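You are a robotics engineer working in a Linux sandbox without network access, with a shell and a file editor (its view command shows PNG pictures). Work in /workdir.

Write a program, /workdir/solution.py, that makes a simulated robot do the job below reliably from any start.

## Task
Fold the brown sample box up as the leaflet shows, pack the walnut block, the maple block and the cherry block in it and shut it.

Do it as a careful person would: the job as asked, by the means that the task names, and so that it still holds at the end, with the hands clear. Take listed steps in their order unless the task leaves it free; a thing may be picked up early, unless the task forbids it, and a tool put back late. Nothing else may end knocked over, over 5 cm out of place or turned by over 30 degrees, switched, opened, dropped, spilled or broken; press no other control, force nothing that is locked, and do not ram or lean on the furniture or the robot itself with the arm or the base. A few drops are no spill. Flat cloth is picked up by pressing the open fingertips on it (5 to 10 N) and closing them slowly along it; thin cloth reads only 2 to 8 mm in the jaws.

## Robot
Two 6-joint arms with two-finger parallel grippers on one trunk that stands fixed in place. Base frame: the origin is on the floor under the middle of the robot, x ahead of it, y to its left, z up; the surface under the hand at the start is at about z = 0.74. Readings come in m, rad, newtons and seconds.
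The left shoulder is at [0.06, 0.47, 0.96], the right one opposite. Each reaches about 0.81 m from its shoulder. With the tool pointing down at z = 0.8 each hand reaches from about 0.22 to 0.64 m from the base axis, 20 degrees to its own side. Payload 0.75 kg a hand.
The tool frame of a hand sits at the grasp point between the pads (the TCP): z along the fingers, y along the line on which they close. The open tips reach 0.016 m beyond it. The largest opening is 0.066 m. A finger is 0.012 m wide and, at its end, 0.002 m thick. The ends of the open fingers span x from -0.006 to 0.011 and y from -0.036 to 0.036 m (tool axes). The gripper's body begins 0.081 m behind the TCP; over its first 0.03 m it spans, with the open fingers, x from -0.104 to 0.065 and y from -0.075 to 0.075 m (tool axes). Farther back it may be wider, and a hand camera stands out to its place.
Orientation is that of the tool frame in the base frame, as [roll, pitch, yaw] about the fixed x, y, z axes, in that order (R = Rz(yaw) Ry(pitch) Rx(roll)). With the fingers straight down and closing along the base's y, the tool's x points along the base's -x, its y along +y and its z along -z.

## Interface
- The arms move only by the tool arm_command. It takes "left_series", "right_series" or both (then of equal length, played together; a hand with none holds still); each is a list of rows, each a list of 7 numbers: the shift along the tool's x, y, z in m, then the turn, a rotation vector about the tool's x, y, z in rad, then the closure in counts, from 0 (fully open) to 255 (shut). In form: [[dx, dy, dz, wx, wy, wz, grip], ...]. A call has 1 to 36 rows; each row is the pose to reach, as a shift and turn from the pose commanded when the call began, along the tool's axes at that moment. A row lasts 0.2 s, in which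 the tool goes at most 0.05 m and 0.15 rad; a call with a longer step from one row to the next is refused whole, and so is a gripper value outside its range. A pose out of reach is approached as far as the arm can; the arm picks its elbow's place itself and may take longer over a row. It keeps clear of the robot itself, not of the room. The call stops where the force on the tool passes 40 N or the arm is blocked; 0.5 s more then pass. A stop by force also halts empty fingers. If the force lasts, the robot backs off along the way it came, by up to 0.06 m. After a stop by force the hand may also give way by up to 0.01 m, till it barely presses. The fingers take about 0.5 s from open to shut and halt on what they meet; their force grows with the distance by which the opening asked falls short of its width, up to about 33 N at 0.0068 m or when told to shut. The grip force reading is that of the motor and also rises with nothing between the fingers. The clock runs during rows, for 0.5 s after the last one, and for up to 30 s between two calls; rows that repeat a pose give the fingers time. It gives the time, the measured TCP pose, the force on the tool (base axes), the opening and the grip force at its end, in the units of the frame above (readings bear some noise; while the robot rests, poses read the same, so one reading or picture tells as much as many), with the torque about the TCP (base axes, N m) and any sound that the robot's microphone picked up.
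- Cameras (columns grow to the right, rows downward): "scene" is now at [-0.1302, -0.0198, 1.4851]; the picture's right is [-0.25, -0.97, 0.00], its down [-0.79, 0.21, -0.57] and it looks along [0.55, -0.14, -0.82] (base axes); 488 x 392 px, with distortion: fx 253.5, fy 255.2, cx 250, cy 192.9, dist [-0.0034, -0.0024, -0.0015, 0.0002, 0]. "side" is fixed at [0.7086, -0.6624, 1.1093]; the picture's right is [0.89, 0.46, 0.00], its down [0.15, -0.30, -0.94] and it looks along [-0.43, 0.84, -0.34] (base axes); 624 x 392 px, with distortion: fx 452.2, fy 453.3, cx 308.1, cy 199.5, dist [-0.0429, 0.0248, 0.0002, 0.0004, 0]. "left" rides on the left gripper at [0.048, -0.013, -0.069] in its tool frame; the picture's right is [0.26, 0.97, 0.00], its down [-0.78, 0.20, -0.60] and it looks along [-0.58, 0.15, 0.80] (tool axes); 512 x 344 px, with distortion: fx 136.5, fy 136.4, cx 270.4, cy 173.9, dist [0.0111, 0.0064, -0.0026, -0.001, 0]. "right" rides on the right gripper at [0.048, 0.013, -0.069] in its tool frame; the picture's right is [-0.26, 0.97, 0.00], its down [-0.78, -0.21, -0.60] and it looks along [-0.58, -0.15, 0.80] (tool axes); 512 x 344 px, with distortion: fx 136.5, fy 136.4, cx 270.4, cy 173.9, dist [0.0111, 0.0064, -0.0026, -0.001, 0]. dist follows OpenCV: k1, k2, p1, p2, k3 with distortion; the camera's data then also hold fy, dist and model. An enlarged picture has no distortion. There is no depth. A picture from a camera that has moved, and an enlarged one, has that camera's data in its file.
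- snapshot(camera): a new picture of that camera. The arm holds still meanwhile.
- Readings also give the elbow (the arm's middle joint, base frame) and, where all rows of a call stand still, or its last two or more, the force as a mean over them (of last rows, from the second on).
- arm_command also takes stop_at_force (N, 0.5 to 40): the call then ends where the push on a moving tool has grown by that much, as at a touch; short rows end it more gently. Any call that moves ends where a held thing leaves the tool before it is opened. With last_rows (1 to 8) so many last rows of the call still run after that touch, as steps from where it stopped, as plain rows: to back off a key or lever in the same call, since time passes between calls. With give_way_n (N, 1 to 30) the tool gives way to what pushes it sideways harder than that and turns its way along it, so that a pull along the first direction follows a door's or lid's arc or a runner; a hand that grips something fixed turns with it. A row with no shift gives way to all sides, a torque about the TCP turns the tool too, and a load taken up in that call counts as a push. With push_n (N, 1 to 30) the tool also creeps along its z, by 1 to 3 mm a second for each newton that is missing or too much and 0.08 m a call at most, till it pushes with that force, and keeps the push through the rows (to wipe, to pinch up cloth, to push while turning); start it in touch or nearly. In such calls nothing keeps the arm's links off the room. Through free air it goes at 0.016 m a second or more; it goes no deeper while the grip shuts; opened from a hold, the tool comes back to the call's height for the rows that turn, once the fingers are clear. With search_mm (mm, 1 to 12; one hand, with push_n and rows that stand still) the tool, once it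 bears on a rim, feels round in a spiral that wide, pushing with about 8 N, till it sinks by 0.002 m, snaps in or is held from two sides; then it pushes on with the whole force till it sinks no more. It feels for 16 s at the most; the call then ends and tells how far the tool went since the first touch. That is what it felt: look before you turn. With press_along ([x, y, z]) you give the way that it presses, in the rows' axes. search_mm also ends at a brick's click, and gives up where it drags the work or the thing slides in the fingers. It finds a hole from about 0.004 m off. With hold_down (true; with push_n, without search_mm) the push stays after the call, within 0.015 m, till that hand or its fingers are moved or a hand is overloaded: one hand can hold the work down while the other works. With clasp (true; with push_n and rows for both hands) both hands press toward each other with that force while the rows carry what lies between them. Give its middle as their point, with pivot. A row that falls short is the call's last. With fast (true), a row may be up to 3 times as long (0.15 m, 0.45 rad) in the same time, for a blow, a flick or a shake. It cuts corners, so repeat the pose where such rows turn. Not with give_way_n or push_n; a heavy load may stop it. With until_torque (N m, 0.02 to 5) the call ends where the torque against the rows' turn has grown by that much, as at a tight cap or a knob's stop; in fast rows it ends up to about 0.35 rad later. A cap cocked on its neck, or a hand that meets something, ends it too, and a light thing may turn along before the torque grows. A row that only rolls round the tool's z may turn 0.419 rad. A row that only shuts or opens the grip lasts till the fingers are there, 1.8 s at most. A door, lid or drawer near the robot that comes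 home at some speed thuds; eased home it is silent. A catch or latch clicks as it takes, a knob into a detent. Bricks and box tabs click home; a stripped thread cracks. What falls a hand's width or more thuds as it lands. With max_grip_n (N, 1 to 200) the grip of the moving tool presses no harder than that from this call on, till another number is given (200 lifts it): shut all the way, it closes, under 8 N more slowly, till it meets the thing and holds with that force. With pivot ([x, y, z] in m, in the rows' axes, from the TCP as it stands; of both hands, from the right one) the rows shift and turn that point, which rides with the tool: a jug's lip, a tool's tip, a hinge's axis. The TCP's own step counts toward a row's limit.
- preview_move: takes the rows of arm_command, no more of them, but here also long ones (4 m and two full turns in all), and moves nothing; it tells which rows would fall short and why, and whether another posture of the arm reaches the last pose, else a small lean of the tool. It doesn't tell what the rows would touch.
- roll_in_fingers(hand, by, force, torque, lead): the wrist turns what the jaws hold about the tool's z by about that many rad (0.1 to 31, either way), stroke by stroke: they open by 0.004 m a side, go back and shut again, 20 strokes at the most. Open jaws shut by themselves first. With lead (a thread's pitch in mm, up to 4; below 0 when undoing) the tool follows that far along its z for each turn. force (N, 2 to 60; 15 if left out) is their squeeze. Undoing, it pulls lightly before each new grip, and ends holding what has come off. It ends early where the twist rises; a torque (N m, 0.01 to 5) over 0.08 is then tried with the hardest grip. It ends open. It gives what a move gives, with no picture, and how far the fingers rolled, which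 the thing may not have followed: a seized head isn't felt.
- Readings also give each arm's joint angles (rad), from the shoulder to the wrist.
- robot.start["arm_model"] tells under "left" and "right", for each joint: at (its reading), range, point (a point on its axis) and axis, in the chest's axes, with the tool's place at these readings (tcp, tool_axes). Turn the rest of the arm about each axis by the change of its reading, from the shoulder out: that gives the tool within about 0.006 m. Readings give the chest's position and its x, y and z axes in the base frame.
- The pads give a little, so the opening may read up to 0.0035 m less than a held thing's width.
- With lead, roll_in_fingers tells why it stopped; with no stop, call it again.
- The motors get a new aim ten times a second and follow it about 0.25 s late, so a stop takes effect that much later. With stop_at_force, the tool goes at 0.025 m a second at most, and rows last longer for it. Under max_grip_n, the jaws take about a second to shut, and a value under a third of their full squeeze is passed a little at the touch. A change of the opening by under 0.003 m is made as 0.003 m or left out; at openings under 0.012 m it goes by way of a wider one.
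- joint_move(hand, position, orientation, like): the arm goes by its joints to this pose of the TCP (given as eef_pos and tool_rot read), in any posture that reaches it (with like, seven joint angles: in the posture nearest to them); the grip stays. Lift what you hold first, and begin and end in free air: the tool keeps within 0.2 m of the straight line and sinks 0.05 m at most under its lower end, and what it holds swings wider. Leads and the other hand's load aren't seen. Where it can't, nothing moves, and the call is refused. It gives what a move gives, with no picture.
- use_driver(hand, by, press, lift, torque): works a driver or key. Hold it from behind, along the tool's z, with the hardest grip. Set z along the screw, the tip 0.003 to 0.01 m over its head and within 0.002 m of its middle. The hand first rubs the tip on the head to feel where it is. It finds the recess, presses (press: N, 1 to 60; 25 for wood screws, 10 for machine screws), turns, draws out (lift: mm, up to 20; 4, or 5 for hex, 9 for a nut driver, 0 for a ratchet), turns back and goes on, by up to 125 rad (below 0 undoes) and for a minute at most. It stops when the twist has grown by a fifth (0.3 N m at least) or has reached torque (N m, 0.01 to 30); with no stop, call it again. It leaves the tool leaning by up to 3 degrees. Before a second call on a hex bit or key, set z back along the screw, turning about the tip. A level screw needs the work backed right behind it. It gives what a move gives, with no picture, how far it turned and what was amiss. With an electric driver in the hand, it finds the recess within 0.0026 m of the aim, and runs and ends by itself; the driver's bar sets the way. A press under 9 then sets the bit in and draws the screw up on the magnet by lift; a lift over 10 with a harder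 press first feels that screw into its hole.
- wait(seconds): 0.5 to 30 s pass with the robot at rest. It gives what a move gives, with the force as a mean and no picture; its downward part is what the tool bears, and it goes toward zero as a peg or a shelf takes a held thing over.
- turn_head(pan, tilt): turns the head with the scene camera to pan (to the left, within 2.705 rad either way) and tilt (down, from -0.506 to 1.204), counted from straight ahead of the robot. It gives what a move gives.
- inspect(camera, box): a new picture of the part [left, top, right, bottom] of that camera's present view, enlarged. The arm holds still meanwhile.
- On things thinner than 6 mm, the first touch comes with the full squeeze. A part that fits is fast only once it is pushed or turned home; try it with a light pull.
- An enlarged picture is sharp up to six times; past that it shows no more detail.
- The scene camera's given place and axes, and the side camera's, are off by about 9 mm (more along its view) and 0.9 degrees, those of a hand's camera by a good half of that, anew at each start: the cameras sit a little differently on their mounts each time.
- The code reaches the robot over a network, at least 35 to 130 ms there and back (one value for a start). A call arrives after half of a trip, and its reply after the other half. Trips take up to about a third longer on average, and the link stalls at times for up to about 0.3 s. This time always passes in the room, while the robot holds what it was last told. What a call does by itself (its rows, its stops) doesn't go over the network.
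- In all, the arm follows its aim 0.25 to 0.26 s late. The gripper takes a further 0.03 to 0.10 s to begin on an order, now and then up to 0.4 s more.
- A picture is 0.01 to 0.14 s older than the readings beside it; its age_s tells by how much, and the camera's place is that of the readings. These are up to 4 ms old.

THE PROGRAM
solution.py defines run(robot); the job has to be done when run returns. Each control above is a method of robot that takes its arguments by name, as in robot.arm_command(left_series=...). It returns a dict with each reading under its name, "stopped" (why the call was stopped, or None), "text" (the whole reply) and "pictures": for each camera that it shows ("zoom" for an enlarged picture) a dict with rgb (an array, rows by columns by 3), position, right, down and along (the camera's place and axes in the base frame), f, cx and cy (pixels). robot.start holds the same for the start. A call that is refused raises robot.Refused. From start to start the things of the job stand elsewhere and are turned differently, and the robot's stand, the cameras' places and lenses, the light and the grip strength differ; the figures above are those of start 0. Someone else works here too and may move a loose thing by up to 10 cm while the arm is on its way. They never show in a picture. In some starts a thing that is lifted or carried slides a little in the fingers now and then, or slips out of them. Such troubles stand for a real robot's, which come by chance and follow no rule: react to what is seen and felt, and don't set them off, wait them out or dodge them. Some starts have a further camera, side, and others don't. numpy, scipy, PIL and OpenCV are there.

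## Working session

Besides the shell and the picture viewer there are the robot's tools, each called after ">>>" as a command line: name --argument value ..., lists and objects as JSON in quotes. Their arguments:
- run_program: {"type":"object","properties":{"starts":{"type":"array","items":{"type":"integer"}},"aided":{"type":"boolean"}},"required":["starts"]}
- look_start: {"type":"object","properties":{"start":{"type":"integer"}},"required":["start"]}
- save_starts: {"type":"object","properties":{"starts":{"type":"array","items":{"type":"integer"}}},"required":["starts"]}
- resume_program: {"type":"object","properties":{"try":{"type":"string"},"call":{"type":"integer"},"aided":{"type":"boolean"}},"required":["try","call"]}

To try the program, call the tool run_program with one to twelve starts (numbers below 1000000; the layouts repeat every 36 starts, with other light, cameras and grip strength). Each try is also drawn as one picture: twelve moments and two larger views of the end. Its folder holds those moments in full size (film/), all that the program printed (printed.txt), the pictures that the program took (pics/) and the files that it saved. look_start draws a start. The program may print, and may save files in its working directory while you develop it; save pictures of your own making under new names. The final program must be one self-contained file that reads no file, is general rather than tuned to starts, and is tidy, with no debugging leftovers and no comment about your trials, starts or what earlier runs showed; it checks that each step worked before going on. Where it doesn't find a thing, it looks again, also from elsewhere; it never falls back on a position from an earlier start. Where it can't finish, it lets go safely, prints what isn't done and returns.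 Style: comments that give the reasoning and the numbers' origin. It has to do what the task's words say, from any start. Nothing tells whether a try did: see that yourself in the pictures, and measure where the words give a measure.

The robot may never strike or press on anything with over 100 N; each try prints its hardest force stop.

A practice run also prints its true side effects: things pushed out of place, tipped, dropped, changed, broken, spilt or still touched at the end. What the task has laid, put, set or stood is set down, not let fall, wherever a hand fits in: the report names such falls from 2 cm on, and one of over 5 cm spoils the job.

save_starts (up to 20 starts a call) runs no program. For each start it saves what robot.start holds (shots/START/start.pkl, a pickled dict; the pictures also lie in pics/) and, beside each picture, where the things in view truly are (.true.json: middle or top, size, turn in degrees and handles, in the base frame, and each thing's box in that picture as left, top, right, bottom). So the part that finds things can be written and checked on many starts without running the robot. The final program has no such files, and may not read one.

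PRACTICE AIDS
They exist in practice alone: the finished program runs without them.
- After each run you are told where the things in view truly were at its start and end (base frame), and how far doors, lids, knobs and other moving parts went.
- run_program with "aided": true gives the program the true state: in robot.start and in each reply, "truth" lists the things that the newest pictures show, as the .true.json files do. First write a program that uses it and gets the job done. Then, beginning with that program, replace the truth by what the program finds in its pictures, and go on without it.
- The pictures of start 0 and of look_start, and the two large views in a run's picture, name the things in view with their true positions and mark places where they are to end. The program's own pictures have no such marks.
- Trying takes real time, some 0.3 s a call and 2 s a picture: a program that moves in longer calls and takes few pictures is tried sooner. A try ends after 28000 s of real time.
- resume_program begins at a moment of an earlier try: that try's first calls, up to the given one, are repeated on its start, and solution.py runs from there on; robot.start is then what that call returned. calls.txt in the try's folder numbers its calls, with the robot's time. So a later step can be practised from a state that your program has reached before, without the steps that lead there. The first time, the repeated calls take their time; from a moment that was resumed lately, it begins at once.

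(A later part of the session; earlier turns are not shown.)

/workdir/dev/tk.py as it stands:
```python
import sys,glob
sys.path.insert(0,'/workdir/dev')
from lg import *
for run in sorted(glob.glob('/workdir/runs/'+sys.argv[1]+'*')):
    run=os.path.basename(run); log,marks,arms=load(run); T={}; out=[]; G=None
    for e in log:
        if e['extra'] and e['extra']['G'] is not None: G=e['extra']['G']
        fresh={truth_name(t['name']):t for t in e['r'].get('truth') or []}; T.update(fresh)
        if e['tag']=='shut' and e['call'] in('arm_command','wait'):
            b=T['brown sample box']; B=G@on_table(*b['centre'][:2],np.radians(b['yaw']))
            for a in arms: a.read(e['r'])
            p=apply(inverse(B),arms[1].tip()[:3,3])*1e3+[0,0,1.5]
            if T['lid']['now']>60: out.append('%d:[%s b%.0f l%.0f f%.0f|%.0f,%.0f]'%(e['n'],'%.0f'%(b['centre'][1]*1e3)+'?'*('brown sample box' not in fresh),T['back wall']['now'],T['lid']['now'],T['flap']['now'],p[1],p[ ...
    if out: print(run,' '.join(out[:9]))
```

```bash
cd /workdir && wc -l src/*.py && cat src/d_job.py
```

```text
   369 src/a_core.py
   186 src/b_box.py
   400 src/c_vision.py
   950 src/d_job.py
   130 src/z_dev.py
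  2035 total


# ---------------------------------------------------------------- the job

# Here both arms reach all creases, and a hand at the near ones clears the robot's deck. The first y
# puts the whole blank midway between the arms, the second serves the work on the box's tray.
WORK_X, BLANK_Y, TRAY_Y = 0.39, -0.108, -0.04
# With a straighter elbow than this (rad), the joints' friction reads as 30 N and sets off force stops.
BENT = 0.73
# N m that a crease 150 mm long takes while it gives way.
CREASE_TORQUE = 0.24
# mm from the front crease to the inner wall's edge, and m that the jaws read on the finished front wall at most.
FRONT, DOUBLE_WALL = DEPTH["front wall"] + DEPTH["wall top"] + DEPTH["inner wall"], 0.0105
# The jaws' opening on the way down to a block: 10 mm to spare on each side.
GRIP = 0.056
# The blocks lie across the box, from the back to the front, which leaves the wings 17 mm. Each is lowered at the first y (mm),
# a finger's room from the one before, and slid to the second. Behind the third it leaves room for the next one or the flap.
SLOTS = [(44, 44, 16), (-4, 9, -17), (-37, -34, -62)]
# Panels that may change their angles while the first one is worked on.
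LOOSE = {"far side": ("far side", "far front ear", "far back ear"), "near side": ("near side", "near front ear", "near back ear"),
         "back wall": ("back wall", "lid")}


class Hands:
    """What the two hands do, whatever they work on."""

    def __init__(self, robot):
        self.robot, self.body = robot, Body(robot)
        self.left, self.right = self.arms = self.body.arms
        self.box = None

    def other(self, arm):
        return self.right if arm is self.left else self.left

    def move(self, paths, **options):
        self.body.move(paths, **options)

    def safe_height(self, arm):
        """Over this height a hand clears the box; the right one never has to pass over the open lid."""
        if not self.box:
            return 0.9
        skip = LID if arm is self.right and 10 < self.box.angles["back wall"] and self.box.angles["lid"] < 30 else ()
        return max(self.box.corners(name)[:, 2].max() for name in PANELS if name not in skip) + 0.045

    def rise(self, *arms):
        """Take the hands straight up till they are over everything, or as far as they reach."""
        paths = {}
        for arm in arms:
            tip = arm.tip(arm.planned)
            way = max(self.safe_height(arm) - tip[2, 3], 0.006)
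            while way > 0.006 and arm.joints_for(moved(tip, way * UP)) is None:
                way -= 0.005
            # The push is let off first, or the rising fingers would drag the box along.
            paths[arm] = [Point(moved(tip, 0.002 * UP), step=0.0011), Point(moved(tip, way * UP), step=0.015)]
        self.move(paths, max_grip_n=200)

    def travel(self, goals, opening=None):
        """Bring hands that are in free air over their goals."""
        for arm in goals:
            if arm.unsure:
                self.body.fix_aim(arm, moved(arm.tip(), 0.02 * UP))
        self.move({arm: [Point(moved(tip, UP * max(self.safe_height(arm) - tip[2, 3], 0)), opening, step=0.04, by_joints=True)]
                   for arm, tip in goals.items()}, learn=True)

    def retire(self, *arms):
        """Put hands aside, where they hide nothing from the head's camera."""
        self.travel({arm: rest(arm) for arm in arms})

    def back_off(self):
        """Let go and draw both hands out along their fingers, whatever they were at."""
        for arm in self.arms:
            tip = arm.tip()
            if tip[2, 3] < self.safe_height(arm) + 0.03:
                with contextlib.suppress(Setback):
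                    self.move({arm: [Point(tip, min(arm.width + 0.012, OPEN), dwell=3)]}, max_grip_n=200)
                    # A panel may be wedged between the fingers, so they go on opening as they draw out.
                    self.move({arm: [Point(tip @ pose([0, 0, -0.012]), OPEN, step=0.003), Point(tip @ pose([0, 0, -0.035]), step=0.008)]})
                with contextlib.suppress(Setback):
                    self.rise(arm)

    def attempt(self, action):
        """Run an action and end with the hands aside; False if it met a setback."""
        try:
            action()
            self.retire(*self.arms)
            return True
        except Setback as setback:
            print("setback:", setback)
            self.back_off()
            self.retire(*self.arms)
            return False

    @staticmethod
    def in_reach(arm, options):
        """Those paths (lists of tip poses) that the arm follows with ease, the one that rolls the wrist least first."""
        rated = []
        for tips in options:
            postures = [arm.joints_for(moved(tip, height * UP)) for tip in tips for height in (0, 0.07)]
            if all(q is not None and q[2] > BENT and q[4] > 0.3 and np.minimum(q - JOINT_LOW, JOINT_HIGH - q).min() > 0.06
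                   for q in postures):
                rated.append((np.abs(np.array(postures)[:, 5]).max(), len(rated), tips))
        return [tips for *_, tips in sorted(rated)]

    def set_down(self, goals, force):
        """Set shut fingertips down at their goals and leave them pressing."""
        self.move({arm: [Point(moved(tip, 0.006 * UP), step=0.015), Point(tip, push=-force * UP, step=0.003)]
                   for arm, tip in goals.items()})


class Watcher(Hands):
    """Keeps track of the box and the blocks, mainly with the head's camera."""

    def __init__(self, robot):
        super().__init__(robot)
        self.blocks, self.carried, self.leaflet, self.table_edge = {}, None, None, None
        self.head, self.head_error, self.card = None, np.eye(4), {}

    def zoom(self, point, half):
        """An enlarged picture from the head that spans `half` to either side of a point."""
        size = np.array([self.head.width, self.head.height]) - 1
        share = np.clip(2 * half * self.head.f[0] / np.linalg.norm(point - self.head.pose[:3, 3]) / size[0], 1 / 6, 1)
        corner = np.clip(self.head.pixels(np.array(point)) - share * size / 2, 0, (1 - share) * size)
        reply = self.robot.inspect(camera="scene", box=np.r_[corner, corner + share * size].round().astype(int).tolist())
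        view = View(reply["pictures"]["zoom"], self.card.get("scene"))
        view.pose = self.head_error @ view.told
        for hull in [DECK, self.leaflet] + self.left.hulls() + self.right.hulls():
            view.hide(hull, 4)
        return view

    def hand_view(self, arm):
        view = View(self.robot.snapshot(camera=arm.name)["pictures"][arm.name], self.card.get(arm.name))
        view.in_hand = inverse(arm.chain(arm.q)[0] @ TIP) @ view.told
        view.pose = arm.tip() @ view.in_hand @ arm.mount
        for hull in [DECK, self.leaflet] + arm.hulls()[:2]:
            view.hide(hull, 6)
        return view

    def surveys(self):
        """Views of the whole table: from the head, and then from each hand for what is hidden from there."""
        yield self.zoom([0.46, 0, TABLE], 0.6)
        for arm in self.arms:
            self.travel({arm: pose([0.38, -0.17 * arm.sign, 1.0], lean(180, 15, 0))}, OPEN)
            view = self.hand_view(arm)
            self.retire(arm)
            yield view

    def glance(self, *loose):
        """Update the box from a close picture; False if it is not within 12 cm of where it was."""
        for _ in range(3):
            before = self.box
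            view = self.zoom(before.at(0, 65), 0.29)
            for block in self.blocks.values():
                view.hide(block.corners(), 4)
            # Once the lid is bent over, its print would pass for cut edges.
            edges = "lid" not in loose and before.angles["lid"] < 30
            found = fit_box(match_box(overhead(view, before.at(40, 65), (0.22, 0.28), 0.0015), edges), before, loose)
            if not found:
                return False
            self.box = found
            if found.away_from(before) < 0.03:
                break
        return True

    def look(self, *loose):
        """Find the box, wherever it is, while the hands are free. The loose panels may stand at any angle."""
        if self.box and self.glance(*loose):
            return
        guess = Box(on_table(WORK_X, 0, 0), self.box.angles if self.box else ())
        for view in self.surveys():
            match = match_box(overhead(view, (0.42, 0.07), (0.27, 0.48), 0.002), False)
            found = fit_box(match, guess, loose, np.arange(-180, 180, 5), 0.3)
            if found:
                self.box = found
                self.glance(*loose)
                return
        raise Trouble("the box cannot be found")

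    def check_box(self):
        before = self.box
        if not self.glance() or self.box.away_from(before) > 0.008:
            raise Setback("the box is no longer where it was")

    def approach(self, goals, opening):
        """Travel to the box. Unless a hand holds it, someone may have moved it meanwhile."""
        self.travel(goals, opening)
        if all(arm in goals or arm.tip()[2, 3] > TABLE + 0.07 for arm in self.arms):
            self.check_box()

    def press(self, goals, force):
        self.approach(goals, 0.0)
        self.set_down(goals, force)

    def find_blocks(self):
        """Find the blocks that show; one may be missing for lying under another."""
        card, blocks = self.box.surface(), {}
        for count, view in enumerate(self.surveys()):
            table = overhead(view, (0.47, (self.table_edge + 0.55) / 2), (0.27, (0.55 - self.table_edge) / 2), 0.002)
            for name in [name for name in BLOCKS if name not in blocks]:
                spot = spot_block(table, name)
                on_card = gap(card[card[:, 2] < TABLE + 2 * CARD, :2], [spot]) < 0.008
                guess = Block(on_table(*spot, 0, LYING[2] / 2 + CARD * on_card))
                close = view if count else self.zoom(guess.place[:3, 3], 0.16)
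                if self.box.angles["near side"] > 30:
                    close.hide(self.box.corners("near side"), 2)
                found = fit_block(close, name, [guess])
                if found:
                    blocks[name] = found
            if len(blocks) == len(BLOCKS):
                break
        # A block that slipped over another lies flat on it or leans on it; a grip 14 mm higher suits both.
        top = blocks.get(self.carried)
        if top and any(name not in blocks or name != self.carried and top.covers(blocks[name]) for name in BLOCKS):
            blocks[self.carried] = Block(moved(top.place, 0.014 * UP))
        self.blocks = blocks

    def block_shift(self, name, arm):
        """How a block's place differs from what was thought, as the hand over it sees it."""
        block = self.blocks[name]
        seen = fit_block(self.hand_view(arm), name, [block, block.on_edge()])
        if seen:
            by = wrap(yaw_of(seen.place) - yaw_of(block.place), np.pi)
            if np.linalg.norm((seen.place - block.place)[:2, 3]) < 0.02 and abs(by) < 0.25:
                numbers = np.r_[seen.place[:2, 3], yaw_of(block.place) + by]
                self.blocks[name] = seen.at(numbers)
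                return block.at(numbers).place @ inverse(block.place)
        raise Setback(f"the {name} block is no longer where it was")

    def shoot_blank(self):
        """Calibrate the arms on pictures of the blank; returns its place, or None if the pictures do not agree."""
        shots, blank, card = [], self.box.place, {arm: [] for arm in self.arms}
        for arm in self.arms:
            for x, y, z, toward, by, jaws in CALIBRATION:
                tip = pose([x, -arm.sign * y, z], lean(-arm.sign * toward, by, -arm.sign * jaws))
                self.move({arm: [Point(tip, step=0.035, by_joints=True)]}, learn=True)
                view = self.hand_view(arm)
                X, information, count, share = search_blank(view, inverse(view.pose) @ blank)
                if count > 40 and share > 0.7:
                    shots.append((arm, arm.q.copy(), view.in_hand, X, information))
                    card[arm].append(card_tone(view, view.pose @ X))
                    blank, misses = calibrate(self.arms, shots, self.box.numbers()[:3])
            self.retire(arm)
        if min(map(len, card.values())) < 4 or misses.max() > 3:
            return None
        self.card.update({arm.name: np.median(tone, 0) for arm, tone in card.items()})
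        return blank

    def begin(self):
        """Hands and cameras are some degrees off their readings. The blank, whose shape is known, serves to calibrate them."""
        self.robot.turn_head(pan=0.0, tilt=1.0)
        for arm in self.arms:
            self.body.fix_aim(arm, rest(arm))
        self.head = View(self.robot.snapshot(camera="scene")["pictures"]["scene"])
        self.leaflet = find_leaflet(self.head)
        for _ in range(3):
            self.look()
            before, blank = self.box, self.shoot_blank()
            self.look()
            if blank is None or self.box.away_from(before) > 0.003:
                continue
            view = self.zoom(self.box.at(0, 65), 0.3)
            error = head_error(view, blank)
            if error is not None:
                view.pose, self.head.pose = error @ view.told, error @ self.head.told
                self.box, self.head_error, self.card["scene"] = Box(blank), error, card_tone(view, blank)
                self.leaflet, self.table_edge = find_leaflet(self.head), find_table_edge(self.head)
                return
        raise Trouble("the arms could not be calibrated")


class Carrier(Watcher):
    """Handling of the blocks."""

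    def other_blocks(self, name, over=TABLE):
        """Points that cover the other blocks whose middles lie over this height."""
        return np.vstack([np.empty((0, 2))] + [block.footprint() for other, block in self.blocks.items()
                                               if other != name and block.place[2, 3] > over])

    def arc(self, arm, start, end, load):
        """Tip poses along the joints' own way between two poses, or none if that is out of reach. The load, given by
        its corners in the tip frame, passes 12 mm over blocks and walls, but no higher, in case it slips."""
        ends = [arm.joints_for(tip) for tip in (start, end)]
        if any(q is None for q in ends):
            return []
        tips = [arm.tip(q) for q in np.linspace(*ends, int(apart(start, end)[0] / 0.025) + 5)]
        card = self.box.surface()
        tree, arc = cKDTree(card[:, :2]), []
        for tip in tips:
            corners = apply(tip, load)
            below = card[sum(tree.query_ball_point(corners[:, :2], 0.06), []), 2]
            arc.append(moved(tip, UP * (below.max(initial=TABLE + CARD + LYING[2]) + 0.012 - corners[:, 2].min())))
        return arc if all(arm.joints_for(tip) is not None for tip in arc) else []
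< truncated lines 299-700 >
....panel(wall)[:3, 0] * 0.02)
        start = self.box.angles[name]

        def point(angle, clear, aside):
            R = self.box.place[:3, :3] @ lean(-90 * arm.sign, aside, -90 * arm.sign)
            ear = crease @ pose(R=rot_y(-np.radians(angle)))
            # There the shut fingers are 22 mm wide and 15 mm thick.
            half = np.abs(ear[:3, 2] @ R[:, :2]) @ [11, 7.5] + 1.5
            tip = pose(apply(ear, np.array([33, 0, -half - clear]) * MM), R) @ pose([0, 0, 0.015])
            return Point(tip, push=2.5 * ear[:3, 2] * (clear == 0), step=0.008)

        there, back = np.linspace(start, peak, 17), np.linspace(peak, set_after(peak), 6)[1:]
        path = self.plan(arm, lambda aside: [point(start, 10, aside)] + [point(a, 0, aside) for a in there]
                         + [point(a, 5, aside) for a in back], 25)
        self.travel({arm: path[0].tip}, 0.0)
        self.move({arm: path[:18]})
        self.robot.wait(seconds=3)
        self.move({arm: path[18:]})
        self.rise(arm)
        self.let_go(holder)
        self.rise(holder)

    def ears(self):
        for end, arm in (("front", self.right), ("back", self.left)):
            for name in (f"near {end} ear", f"far {end} ear"):
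                self.until(name, 76, lambda: self.swing_ear(name, arm), TRAY_Y, 0.02)

    def roll_over(self):
        """Push the inner wall over the ears with the inner finger, while the outer one backs the front wall."""
        arm = self.right
        self.hold(self.left, 0, 50)
        crease, hand = self.stance(arm, "front wall", 45)
        out = crease[:3, 0]

        def point(u, z, width, tilt=0, push=(0, 0, 0), shut=False):
            """A waypoint with the inner finger's end at (u, z) mm from the front wall's crease."""
            c, s = cos_sin(tilt)
            return Point(hand(u + width * c, z - width * s, width, tilt, 0), 0.0 if shut else width * MM, push, step=0.006)

        def behind(wall, fold):
            """The finger behind the inner wall's edge, or on its face once that leans in."""
            (c, s), (C, S) = cos_sin(wall), cos_sin(wall + fold)
            if wall + fold <= 90:
                return point(45 * c + 50 * C + 3.5, 45 * s + 50 * S - 18, 40, 20, 3 * (C * UP - S * out))
            # Close to the narrow wall top, the finger bends its outer crease before its inner one.
            lever = 32 - 11 * min(fold / 25, 1) * (wall == 90)
            push = (CREASE_TORQUE / MM / lever if wall == 90 else 4) * (C * UP - S * out) - 2 * out
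            return point(45 * c + lever * C + 3.5 * S, 45 * s + lever * S - 1.5 * C, 40, 20, push)

        # The finger sets out a little behind where the panels stand, also after an earlier try.
        angles = self.box.angles
        folded = np.clip(angles["wall top"] + angles["inner wall"] - 20, 0, 80)
        up = [behind(wall, folded) for wall in np.linspace(angles["front wall"] - 6, 90, 12)]
        over, down = [behind(90, fold) for fold in np.linspace(folded, 110, 12)[1:]], []
        # The finger works down the wall's face to near its edge, for the longest lever. The tabs meet the floor at 66 degrees.
        for angle in np.linspace(14, 66, 11):
            c, s = cos_sin(angle)
            lever, tilt = min(12 + angle / 1.5, 41), 20 * max(1 - angle / 50, 0)
            inward = 6.8 + lever * c + 1.5 * s
            down.append(point(-inward, 44 - lever * s + 1.5 * c, (inward + 2.5) / cos_sin(tilt)[0], tilt, -(2 + 5 * c) * UP))
        if angles["front wall"] > 78:
            self.travel({arm: down[0].tip}, 0.04)
        else:
            self.travel({arm: up[0].tip}, 0.04)
            self.move({arm: up + over})
        for _ in range(3):
            self.move({arm: down})
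            # Lifting while the jaws shut takes the load off the tabs, which else would jam on the floor.
            self.move({arm: [point(-16, 7, 18, 0, 4 * out, True)] * 2 + [point(-9, 8, 11, 0, 4 * (out + UP), True)] * 4})
            if arm.width > DOUBLE_WALL:
                self.move({arm: [point(-9, 8, 11, 0, 6 * out + lift * UP, True) for lift in (12, 12, -3, -3) * 3]})
            if arm.width < DOUBLE_WALL:
                return self.seat_tabs(point(-8.3, 7, 10, shut=True))
            self.move({arm: [point(-35, 9, 38), point(-37, 25, 40), point(-34, 46, 40, 20)]})
        raise Setback("the inner wall does not go down")

    def seat_tabs(self, squeeze):
        """The tabs are a push fit: the right hand keeps them over their slots, the left presses on the wall's top."""
        self.box.angles.update(dict.fromkeys(("front wall", "wall top", "inner wall"), 90))
        self.move({self.right: [squeeze] * 6}, max_grip_n=8)
        for y, force in ((-76, 24), (-78, 28), (-74, 30)):
            self.rise(self.left)
            self.glance()
            top = pose(self.box.at(-62, y, 47), self.box.place[:3, :3] @ lean(140, 38, 50))
            self.press({self.left: top}, 10)
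            self.move({self.left: [Point(top, push=-force * UP, dwell=3)]})
            self.move({self.right: [squeeze] * 6}, max_grip_n=5)
            if self.body.heard.count("click") >= 2:
                break
        self.move({self.right: [Point(squeeze.tip, 0.03, dwell=2)]}, max_grip_n=200)
        self.rise(*self.arms)

    def front_up(self):
        self.until("front wall", 32, lambda: self.sweep("front wall", self.right, (0, 45), 0, 92, depth=FRONT), TRAY_Y,
                   first=lambda: self.tip_over("front wall", (0, -103), self.left, "near side", 40, 34, 0.5))

    def front_roll(self):
        self.body.heard = ""
        for _ in range(4):
            self.settle(TRAY_Y, 0.012)
            self.attempt(self.roll_over)
            self.look("front wall", "wall top", "inner wall")
            if self.box.angles["front wall"] > 78:
                # Seen edge on, the inner wall does not show. But only hooked over the ears can it keep the front wall up.
                self.box.angles.update(dict.fromkeys(("front wall", "wall top", "inner wall"), 90))
                if "click" in self.body.heard:
                    return
        raise Trouble("the inner wall's tabs do not click into their slots")

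    def wings(self):
        """Both get their first bend before either stands up, as a standing one would swing into the pinning hand."""
        firsts = {"near wing": lambda: self.tip_over("near wing", (-90, 185), self.right, "far side", 45),
                  "far wing": lambda: self.tip_over("far wing", (90, 185), self.right, "near side", 45)}
        for name, first in firsts.items():
            self.until(name, 2, first)
        for name, x, stay in (("near wing", 22, 10), ("far wing", -15, 5)):
            self.until(name, 82, lambda: self.sweep(name, self.left, (x, 165), 27, 170, stay), first=firsts[name])

    def flap(self):
        """The flap is left at about 70 degrees: its spring against the inner wall is all that keeps the lid shut."""
        self.until("flap", 56, lambda: self.sweep("flap", self.left, (-40, 176), 42, 128), -0.125, 0.02,
                   lambda: self.tip_over("flap", (0, 294), self.right, "front wall", 0, 36, 0.7))

    def hold_front(self):
        self.press({self.right: pose(self.box.at(0, -77, 48), self.box.place[:3, :3] @ lean(-90, 40, 0))}, 18)
        self.check_box()

    def lift_lid(self, by=62):
        """First bend of the back wall: the flap serves as a handle to raise the lid by."""
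        self.hold_front()
        crease, start = self.box.crease("back wall"), self.box.angles["back wall"]
        # The lid's own crease gives by 15 degrees meanwhile, which is lost on the back wall.
        angles = np.r_[np.linspace(start, by, 8)[1:], np.linspace(by, set_after(by - 15), 5)[1:]] - start
        self.pinch(self.left, "flap", 0, [functools.partial(np.matmul, turn(crease, angle)) for angle in angles])
        self.let_go(self.left)
        self.box.angles["back wall"] = set_after(by - 15)
        self.rise(*self.arms)

    def on_lid(self, back, lid, clear=0):
        """A shut finger on the lid's outside when the two creases are at these angles."""
        # As the lid comes down, the finger draws back from its end to leave room for the other hand.
        short = 18 + 1.55 * max(lid - 18, 0)
        panel = Box(self.box.place, {"back wall": back, "lid": lid}).panel("lid")
        R = self.box.place[:3, :3] @ lean(90, 50, 90)
        # While the lid is flatter than the finger, its end rides on the finger's side as on a ramp.
        ramp = max(1.5 + short * (panel[:3, 2] @ R[:, 2]) / min(panel[:3, 0] @ R[:, 2], -0.5), 0)
        half = 1.5 + 6 * abs(panel[:3, 2] @ R[:, 0]) + ramp + clear
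        return pose(apply(panel, np.array([DEPTH["lid"] - short, 0, -half]) * MM), R)

    def raise_lid(self, clear):
        """Get a finger behind the lid's end and push it up till the back wall stands against the ears."""
        back, lid = self.box.angles["back wall"], self.box.angles["lid"]
        first = self.on_lid(back, lid, clear)
        outside = first @ pose([0, 0, -0.045])
        self.travel({self.left: outside}, 0.0)
        arc = [self.on_lid(back + s * (91 - back), lid + s * (max(lid, 18) - lid)) for s in np.linspace(0, 1, 12)]
        self.move({self.left: [Point(outside, step=0.015), Point(first, step=0.01)] + [Point(tip, step=0.015) for tip in arc]})

    def back_up(self):
        self.hold_front()
        self.raise_lid(9)
        self.robot.wait(seconds=3)
        self.move({self.left: [Point(self.on_lid(a, 0, 5), step=0.015) for a in np.linspace(90, 38, 7)]
                   + [Point(self.on_lid(38, 0, 5) @ pose([0, 0, -0.045]), step=0.012)]})
        self.box.angles.update({"back wall": set_after(90), "lid": 6})
        self.rise(*self.arms)

    def back_wall(self):
        self.until("back wall", 9, self.lift_lid, TRAY_Y, 0.015)
        self.until("back wall", 33, self.back_up, TRAY_Y, 0.015)

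    def pack(self):
        for _ in range(12):
            self.look()
            self.settle(TRAY_Y, 0.02)
            self.find_blocks()
            move = self.packing_move()
            if not move:
                return self.need_all_blocks()
            self.attempt(move)
        raise Trouble("not all blocks are in the box")

    def astride(self, lid, flap, width=46, lever=25):
        """The right hand astride the lid's end: one fingertip on the lid, the other on the flap's outside."""
        c, s = cos_sin(flap)
        toe = np.array([lever * c + 1.5 * s, 0, lever * s - 1.5 * c])
        slope = np.arcsin((toe[2] + 1.5) / width)
        middle = toe - width / 2 * np.array([np.cos(slope), 0, np.sin(slope)])
        crease = Box(self.box.place, {"back wall": 90, "lid": lid}).crease("flap")
        return pose(apply(crease, middle * MM), self.box.place[:3, :3] @ lean(-90, np.degrees(slope) + lid - 90, 0))

    def tuck(self):
        """The left hand brings the lid down and then backs the box, while the right one guides the flap in."""
        left, right = self.arms
        self.hold_front()
        rear, start = self.box.place[:3, 1], self.box.angles["flap"]
        self.raise_lid(20)
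        self.move({left: [Point(self.on_lid(91, lid), step=0.01)
                          for lid in np.linspace(np.clip(self.box.angles["lid"], 18, 58), 58, 10)]})
        holding, first = right.tip(right.planned), self.astride(68, start - 16)
        over = moved(first, 0.06 * UP)
        self.move({right: [Point(moved(holding, 0.002 * UP), step=0.001), Point(holding @ pose([0, 0, -0.05]), step=0.012),
                           Point(moved(over, -0.06 * rear), 0.046), Point(over), Point(first, step=0.008)]}, max_grip_n=200)
        stop = pose(self.box.at(0, 88, 32), self.box.place[:3, :3] @ lean(90, 35, 90))
        self.move({left: [Point(left.tip(left.planned) @ pose([0, 0, -0.03]), step=0.01), Point(moved(stop, 0.025 * rear + 0.05 * UP)),
                          Point(moved(stop, 0.012 * rear), step=0.012), Point(stop, step=0.004)]})
        # The flap's edge clears the inner wall from 96 degrees on, and is 8 mm inside with the lid at 79.
        states = [*zip(np.linspace(68, 71, 12), np.linspace(start - 16, 110, 12)), *((lid, 110) for lid in np.linspace(71, 80, 8))]
        pushes = [0.13 * max(flap - start, 0) * rear for _, flap in states]
        self.move({right: [Point(self.astride(*state), push=push, step=1) for state, push in zip(states, pushes)],
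                   left: [Point(stop, push=-push, step=1) for push in pushes]})
        # The fingertip on the lid stays where it is while the jaws open. A hand that drew back would take the box along.
        self.move({right: [Point(self.astride(81, 56, 60, 16), 0.06, step=0.002)], left: [Point(stop)]})
        self.move({left: [Point(moved(stop, 0.008 * rear), step=0.002)]})
        self.lid_home()

    def lid_home(self):
        """Press the lid level once its flap is inside. The creases lose part of their spring while it is kept down."""
        home = pose(self.box.at(0, -56, 48.5), self.box.place[:3, :3] @ lean(-90, 0, 0))
        if self.right.tip()[2, 3] > TABLE + 0.15:
            self.approach({self.right: home}, 0.06)
        self.move({self.right: [Point(moved(home, 0.015 * UP), step=0.005), Point(home, push=-UP, step=0.003, dwell=2)]})
        self.robot.wait(seconds=30)
        self.move({self.right: [Point(moved(home, 0.01 * UP), step=0.002)]})
        self.box.angles.update({"back wall": 90, "lid": 90})
        self.rise(*self.arms)

    def shut(self):
        for _ in range(4):
            self.settle(TRAY_Y, 0.025)
            # A lid that stays within 30 degrees of level is held by its flap; a free one springs back by 60 or more.
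            self.attempt(self.lid_home if self.box.lid_ajar() < 30 else self.tuck)
            self.look("back wall", "lid")
            if self.box.lid_ajar() < 4:
                return
        raise Trouble("the lid does not stay shut")


def run(robot):
    job = Job(robot)
    # The wings and the flap are creased while the lid still lies flat on the table, where a hand can pin it.
    steps = [("calibrating", job.begin), ("putting the blocks aside", job.clear_table), ("far side", job.far_side),
             ("near side", job.near_side), ("ears", job.ears), ("front wall", job.front_up), ("inner wall", job.front_roll),
             ("wings", job.wings), ("flap", job.flap), ("back wall", job.back_wall), ("packing", job.pack), ("shutting", job.shut)]
    setbacks = 0
    while steps:
        try:
            steps[0][1]()
            del steps[0]
        except (Setback, Trouble, robot.Refused) as trouble:
            job.back_off()
            setbacks += 1
            if isinstance(trouble, Trouble) or setbacks > 3:
                print(f"Stopped: {trouble}. Not done: {', '.join(words for words, _ in steps)}.")
                return
            with contextlib.suppress(Setback):
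                job.retire(*job.arms)
    print("The box is folded, packed and shut.")
```

```bash
cd /workdir && python3 dev/tk.py 046 2>&1 | tail -120
```

```text
046_start10 560:[-39 b91 l68 f67|-60,94] 561:[-39 b91 l69 f67|-61,92] 562:[-42 b90 l77 f122|-39,61] 563:[-42 b88 l81 f94|-45,63] 564:[-42 b88 l81 f94|-45,63] 565:[-43 b89 l92 f88|-52,47] 566:[-43 b89 l92 f88|-52,47] 567:[-43 b87 l93 f86|-50,60] 568:[-43 b87 l93 f86|-50,92]
046_start2 569:[-37 b91 l67 f66|-57,95] 570:[-37 b91 l67 f66|-57,95] 571:[-39 b91 l78 f117|-40,59] 572:[-40 b88 l81 f93|-46,64] 573:[-40 b88 l81 f93|-46,64] 574:[-42 b88 l92 f88|-49,48] 575:[-42 b88 l92 f87|-49,48] 576:[-42 b87 l93 f87|-50,56] 577:[-42 b87 l93 f87|-50,90]
046_start3 532:[-41 b91 l67 f66|-60,95] 533:[-41 b91 l67 f66|-60,94] 534:[-43 b91 l76 f120|-39,61] 535:[-43 b90 l79 f95|-46,64] 536:[-43 b90 l79 f95|-46,64] 537:[-44 b90 l91 f90|-53,47] 538:[-44 b90 l91 f89|-53,46] 539:[-44 b87 l92 f88|-52,58] 540:[-44 b87 l92 f88|-53,89]
046_start5 584:[-37 b91 l66 f68|-57,95] 585:[-37 b91 l67 f68|-57,93] 586:[-40 b91 l75 f127|-35,61] 587:[-40 b89 l80 f95|-46,63] 588:[-40 b89 l80 f95|-46,63] 589:[-40 b89 l90 f90|-50,48] 590:[-40 b89 l90 f89|-50,48] 591:[-40 b87 l91 f88|-52,57] 592:[-40 b87 l91 f88|-53,90]
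046_start6 515:[-41 b91 l66 f66|-58,96] 516:[-41 b91 l66 f66|-58,96] 517:[-42 b91 l76 f120|-39,61] 518:[-43 b90 l79 f95|-46,64] 519:[-43 b90 l79 f95|-47,64] 520:[-45 b88 l91 f88|-49,49] 521:[-45 b88 l92 f88|-49,48] 522:[-45 b87 l92 f87|-51,57] 523:[-45 b87 l92 f87|-51,90]
046_start7 562:[-42 b91 l67 f65|-58,96] 563:[-42 b91 l67 f65|-58,95] 564:[-44 b91 l77 f119|-39,60] 565:[-44 b88 l82 f93|-46,63] 566:[-44 b88 l82 f93|-46,63] 567:[-47 b87 l93 f87|-49,48] 568:[-47 b87 l93 f87|-49,48] 569:[-47 b87 l93 f87|-49,57] 570:[-47 b87 l93 f87|-49,91]
046_start8 558:[-34 b91 l66 f66|-58,95] 559:[-34 b91 l66 f66|-58,95] 560:[-37 b90 l76 f122|-39,61] 561:[-36 b88 l81 f94|-47,62] 562:[-36 b88 l81 f94|-47,62] 563:[-37 b87 l92 f87|-51,47] 564:[-37 b87 l93 f87|-51,47] 565:[-37 b87 l93 f87|-52,58] 566:[-37 b87 l93 f87|-52,90]
046_start9 542:[-40 b91 l68 f65|-59,93] 543:[-40 b91 l68 f65|-59,93] 544:[-42 b90 l75 f121|-37,63] 545:[-42 b89 l81 f94|-45,62] 546:[-42 b89 l81 f94|-45,62] 547:[-45 b89 l91 f89|-49,48] 548:[-45 b89 l91 f89|-49,48] 549:[-46 b87 l92 f87|-49,57] 550:[-46 b87 l92 f87|-48,90]
```

```bash
cd /workdir && sed -n 295,520p src/d_job.py
```

```text
        hand, load = np.vstack(hand_hulls(OPEN)), apply(inverse(start), block.corners())
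        arc = self.arc(arm, start, end, load)
        corners = np.vstack([apply(start, hand)] + [apply(tip, np.vstack([hand, load])) for tip in arc + [end]])
        (foot, low, _), high = self.leaflet.min(0), self.leaflet[:, 1].max()
        beside = (corners[:, 1] < low - 0.04) | (corners[:, 1] > high + 0.04)
        before = corners[:, 0] < foot - 0.015 + 0.4 * (corners[:, 2] - TABLE)
        on_deck = (corners[:, ::2] < DECK.max(0)[::2] + 0.02).all(1)
        card = np.vstack([apply(inverse(tip), self.box.surface()) for tip in (start, end)])
        on_box = [((card > part.min(0) - 0.008) & (card < part.max(0) + 0.008)).all(1).any() for part in hand_hulls(OPEN)[2:]]
        return bool(arc) and (beside | before).all() and not on_deck.any() and not any(on_box)

    def grips(self, arm, block, goal):
        """Tip poses for holding a block across its width where it lies and at a goal, or None."""
        for by in range(0, 31, 5):
            # The lower corner of the fingertips stays 7 mm over the block's underside.
            height = 0.007 + 0.006 * np.sin(np.radians(by)) - block.size[2] / 2
            holds = [pose([0, 0, height], lean(0, way * by, jaws)) for way in (1, -1) for jaws in (0, 180)]
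            options = [[block.place @ hold, goal @ pose(R=rot_z(end)) @ hold] for hold in holds for end in (0, np.pi)]
            for tips in self.in_reach(arm, options):
                if self.clear_way(arm, *tips, block):
                    return tips
        return None

    def hemmed_in(self, name):
        """Whether another block or a wall leaves no room for an open finger beside this one."""
        place, card = self.blocks[name].place, self.box.surface()
        others = np.vstack([self.other_blocks(name, place[2, 3] - 0.01), card[card[:, 2] > TABLE + 0.01, :2]])
        return gap(others, outline(place, (0.01, GRIP / 2))) < 0.009

    def work_area(self):
        """Points that cover all places where the box will lie."""
        return np.vstack([footprint(blend(self.box.place, on_table(WORK_X, BLANK_Y, 0), s)) for s in (0, 0.33, 0.67, 1)])

    def parking(self, name):
        """Free spots right of the work area. From there the blocks get into the box without passing over its lid."""
        area, others, spots = self.work_area(), self.other_blocks(name), []
        for x in (0.40, 0.53, 0.66, 0.27, 0.57):
            for y in np.arange(-0.3, max(self.table_edge + 0.04, -0.435), -0.01):
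                spot = Block(on_table(x, y, 0, LYING[2] / 2))
                ground = np.vstack([spot.footprint(), outline(spot.place, (0.02, 0.032))])
                if gap(area, spot.footprint()) > 0.036 and gap(others, ground) > 0.024:
                    spots.append(spot.place)
                    break
        return spots

    def relay(self, name):
        """Free spots in the middle, where the right hand can take over from the left; those on the bare table first."""
        card, others, parking = footprint(self.box.place), self.other_blocks(name), self.parking(name)
        bare, covered = [], []
        for x, y, yaw in itertools.product(np.arange(0.38, 0.53, 0.02), (0, -0.03, 0.03, -0.06), (0, np.pi / 2)):
            spot = Block(on_table(x, y, yaw, LYING[2] / 2))
            area = spot.footprint()
            if gap(others, area) > 0.035 and area[:, 0].max() < self.leaflet[:, 0].min() - 0.03:
                if gap(card, area) > 0.012:
                    bare.append(spot.place)
                else:
                    covered.append(moved(spot.place, CARD * UP))
        return (spot for spot in bare + covered if any(self.grips(self.right, Block(spot), end) for end in parking))

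    def slide_block(self, arm, start, end):
        """Slide a block under the fingertips, whose rubber grips it better than the surface under it does."""
        self.set_down({arm: start}, 8)
        self.move({arm: [Point(end, push=-8 * UP + 3 * unit((end - start)[:3, 3]), step=0.005)]})
        self.rise(arm)

    def pull(self, name):
        """Draw a block that cannot be gripped toward the nearer arm and into the open, with a fingertip on its top."""
        block, card = self.blocks[name], self.box.surface()
        arm = min(self.arms, key=lambda a: np.linalg.norm(a.shoulder - block.place[:3, 3]))
        toward = np.degrees(np.arctan2(*(arm.shoulder - block.place[:3, 3])[1::-1]))
        others = np.vstack([card[:, :2], self.other_blocks(name)])
        ways = [0.05 * heading(toward + turn) for turn in (0, -25, 25, -50, 50, -90, 90)]
        way = max(ways, key=lambda w: min(gap(others, block.footprint() + w[:2]), 0.02))
        # A finger near the leading edge would tip the block up, so it bears behind the middle.
        top = block.place[:3, 3] + UP * (block.size[2] / 2 + 0.002) - 0.36 * block.size[1] * unit(way)
        for by in range(20, 56, 5):
            for tips in self.in_reach(arm, [[pose(p, lean(toward, by, toward + 180)) for p in (top, top + way)]]):
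                self.travel({arm: tips[0]}, 0.0)
                shift = self.block_shift(name, arm)
                return self.slide_block(arm, shift @ tips[0], shift @ tips[1])
        raise Trouble(f"the {name} block is out of reach")

    def check_grip(self, name, arm):
        if abs(arm.width + 0.001 - self.blocks[name].size[1]) > 0.005:
            raise Setback(f"the {name} block is not in the fingers")

    def in_fingers(self, name, arm, planned):
        """A held block's corners in the tip frame, and how far it is off its planned pose along its length."""
        self.check_grip(name, arm)
        block = Block(arm.tip() @ planned, self.blocks[name].size)
        seen = fit_held(self.hand_view(arm), name, block) or block
        distance, angle = apart(seen.place, block.place)
        if distance > 0.025 or angle > 0.26:
            raise Setback(f"the {name} block sits askew in the fingers")
        return apply(inverse(arm.tip()), seen.corners()), (inverse(block.place) @ seen.place)[0, 3]

    def swing(self, arm, arc):
        if not arc:
            raise Setback("the block cannot be carried to its place")
        self.move({arm: [Point(arc[0], step=0.012)] + [Point(tip, step=0.03, by_joints=True) for tip in arc[1:]]})

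    def put(self, name, arm, tip, slide=0):
        """Set a block down, after sliding it just over the surface."""
        self.check_grip(name, arm)
        self.move({arm: [Point(moved(tip, 0.006 * UP), step=0.012), Point(moved(tip, 0.002 * UP + slide), step=0.003),
                         Point(moved(tip, -0.001 * UP + slide), step=0.003, dwell=1)]})
        self.move({arm: [Point(arm.tip(arm.planned), self.blocks[name].size[1] + 0.005, dwell=2)]})
        self.rise(arm)

    def carry(self, name, arm, start, end, slide=0):
        """Move a block between two tip poses; after a setback it is put back where it was."""
        self.travel({arm: moved(start, 0.07 * UP)}, GRIP)
        start = self.block_shift(name, arm) @ start
        planned, load = inverse(start) @ self.blocks[name].place, apply(inverse(start), self.blocks[name].corners())
        self.move({arm: [Point(moved(start, 0.02 * UP), step=0.015), Point(start, step=0.006)]})
        self.move({arm: [Point(start, 0.0, dwell=4)]}, max_grip_n=25)
        self.carried = name
        try:
            # The grip is looked at once more before the block is raised over a wall.
            for last_leg in (False, True):
                load, off = self.in_fingers(name, arm, planned)
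                goal = moved(end, -off * (end @ planned)[:3, 0])
                arc = self.arc(arm, arm.tip(arm.planned), goal, load)
                self.swing(arm, arc if last_leg else list(itertools.takewhile(lambda tip: tip[2, 3] < arc[0][2, 3] + 0.02, arc)))
            if self.in_box(end):
                self.check_box()
            self.put(name, arm, goal, slide)
        except Setback:
            with contextlib.suppress(Setback):
                self.check_grip(name, arm)
                if np.linalg.norm((arm.tip() - start)[:2, 3]) > 0.01:
                    self.swing(arm, self.arc(arm, arm.tip(arm.planned), start, load))
                self.put(name, arm, start)
            raise
        self.blocks[name], self.carried = Block(end @ planned, self.blocks[name].size), None

    def clear_block(self, todo):
        """One move toward clearing the work area: the right hand parks, the left one relays, or a block is drawn in."""
        free = [name for name in todo if not self.hemmed_in(name)]
        for arm, spots in ((self.right, self.parking), (self.left, self.relay)):
            for name in sorted(free, key=lambda n: np.linalg.norm(self.blocks[n].place[:3, 3] - arm.shoulder)):
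                for spot in spots(name):
                    tips = self.grips(arm, self.blocks[name], spot)
                    if tips:
                        return self.carry(name, arm, *tips)
        self.pull(min(todo, key=lambda name: self.blocks[name].place[0, 3]))

    def clear_table(self):
        """The blank has to be pulled out to where the blocks lie, so they are put aside first."""
        for _ in range(20):
            self.look()
            self.find_blocks()
            area = self.work_area()
            todo = [name for name, block in self.blocks.items()
                    if block.place[1, 3] > -0.27 or gap(area, block.footprint()) < 0.02]
            if not todo:
                return self.need_all_blocks()
            self.attempt(lambda: self.clear_block(todo))
        raise Trouble("the blocks could not be put aside")

    def need_all_blocks(self):
        for name in BLOCKS:
            if name not in self.blocks:
                raise Trouble(f"the {name} block cannot be found")

    def in_box(self, place):
        return self.box.angles["front wall"] > 60 and np.abs((inverse(self.box.place) @ place)[:2, 3]).max() < 0.08

    def slot(self, y):
        return self.box.place @ pose([0, y * MM, (CARD + LYING[2]) / 2])

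    def straighten(self, name, y):
        """Slide a block that lies in the box to this y; two fingertips on its top also turn it."""
        place, slot = self.blocks[name].place, self.slot(y)
        start = pose(place[:3, 3], rot_z(wrap(yaw_of(place), np.pi)))
        holds = [pose([0, 0, LYING[2] / 2 + 0.003], lean(-90, by, jaws)) for by in (10, 20) for jaws in (90, -90)]
        for hold in holds:
            for tips in self.in_reach(self.right, [[start @ hold, slot @ hold]]):
                self.approach({self.right: tips[0]}, 0.05)
                return self.slide_block(self.right, *tips)
        raise Trouble(f"the {name} block is out of reach")

    def pack_block(self, name, lower, y):
        tips = not self.hemmed_in(name) and self.grips(self.right, self.blocks[name], self.slot(lower))
        if not tips:
            return self.pull(name)
        self.carry(name, self.right, *tips, (self.slot(y) - self.slot(lower))[:3, 3])

    def packing_move(self):
        """The next move toward having all blocks in the box and out of the way of wings and flap, or None."""
        corners = {name: apply(inverse(self.box.place), block.corners()) / MM
                   for name, block in self.blocks.items() if self.in_box(block.place)}
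        for name, (_, y, _) in zip(sorted(corners, key=lambda name: -corners[name][:, 1].mean()), SLOTS):
            # The wings lean in to 67 mm from the middle.
            if np.abs(corners[name][:, 0]).max() > 64 or corners[name][:, 1].min() < SLOTS[len(corners) - 1][2]:
                return functools.partial(self.straighten, name, y)
        for name in BLOCKS:
            if name in self.blocks and name not in corners:
                return functools.partial(self.pack_block, name, *SLOTS[len(corners)][:2])
        return None


class Folder(Carrier):
    """Ways to move the box and to bend its creases."""

    def hold(self, arm, x, y, most=30, force=21):
        """Pin the box to the table. The hand leans out of the other's way, with its big camera behind it."""
        for by in range(most, -1, -5):
            tip = pose(self.box.at(x, y, 5), self.box.place[:3, :3] @ lean(-90 * arm.sign, by, -90 * arm.sign))
            q = arm.joints_for(tip)
            if q is not None and q[4] > 0.5:
                self.press({arm: tip}, force)
                return self.check_box()
        raise Trouble(f"the box is out of the {arm.name} hand's reach")

    def poke(self, arm, points):
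        """Poses of a shut hand at these points, leaning to its own side as little as reach allows."""
        for by in range(15, 46, 5):
            for tips in self.in_reach(arm, [[pose(p, lean(-90 * arm.sign, by, 90 * arm.sign)) for p in points]]):
                return tips
        return None

    def slide(self, there):
        """Slide the flat blank under two fingertips; each takes the first of its spots in reach."""
        paths = {}
        for arm, rows in ((self.left, (220, 180)), (self.right, (-50, -10))):
```

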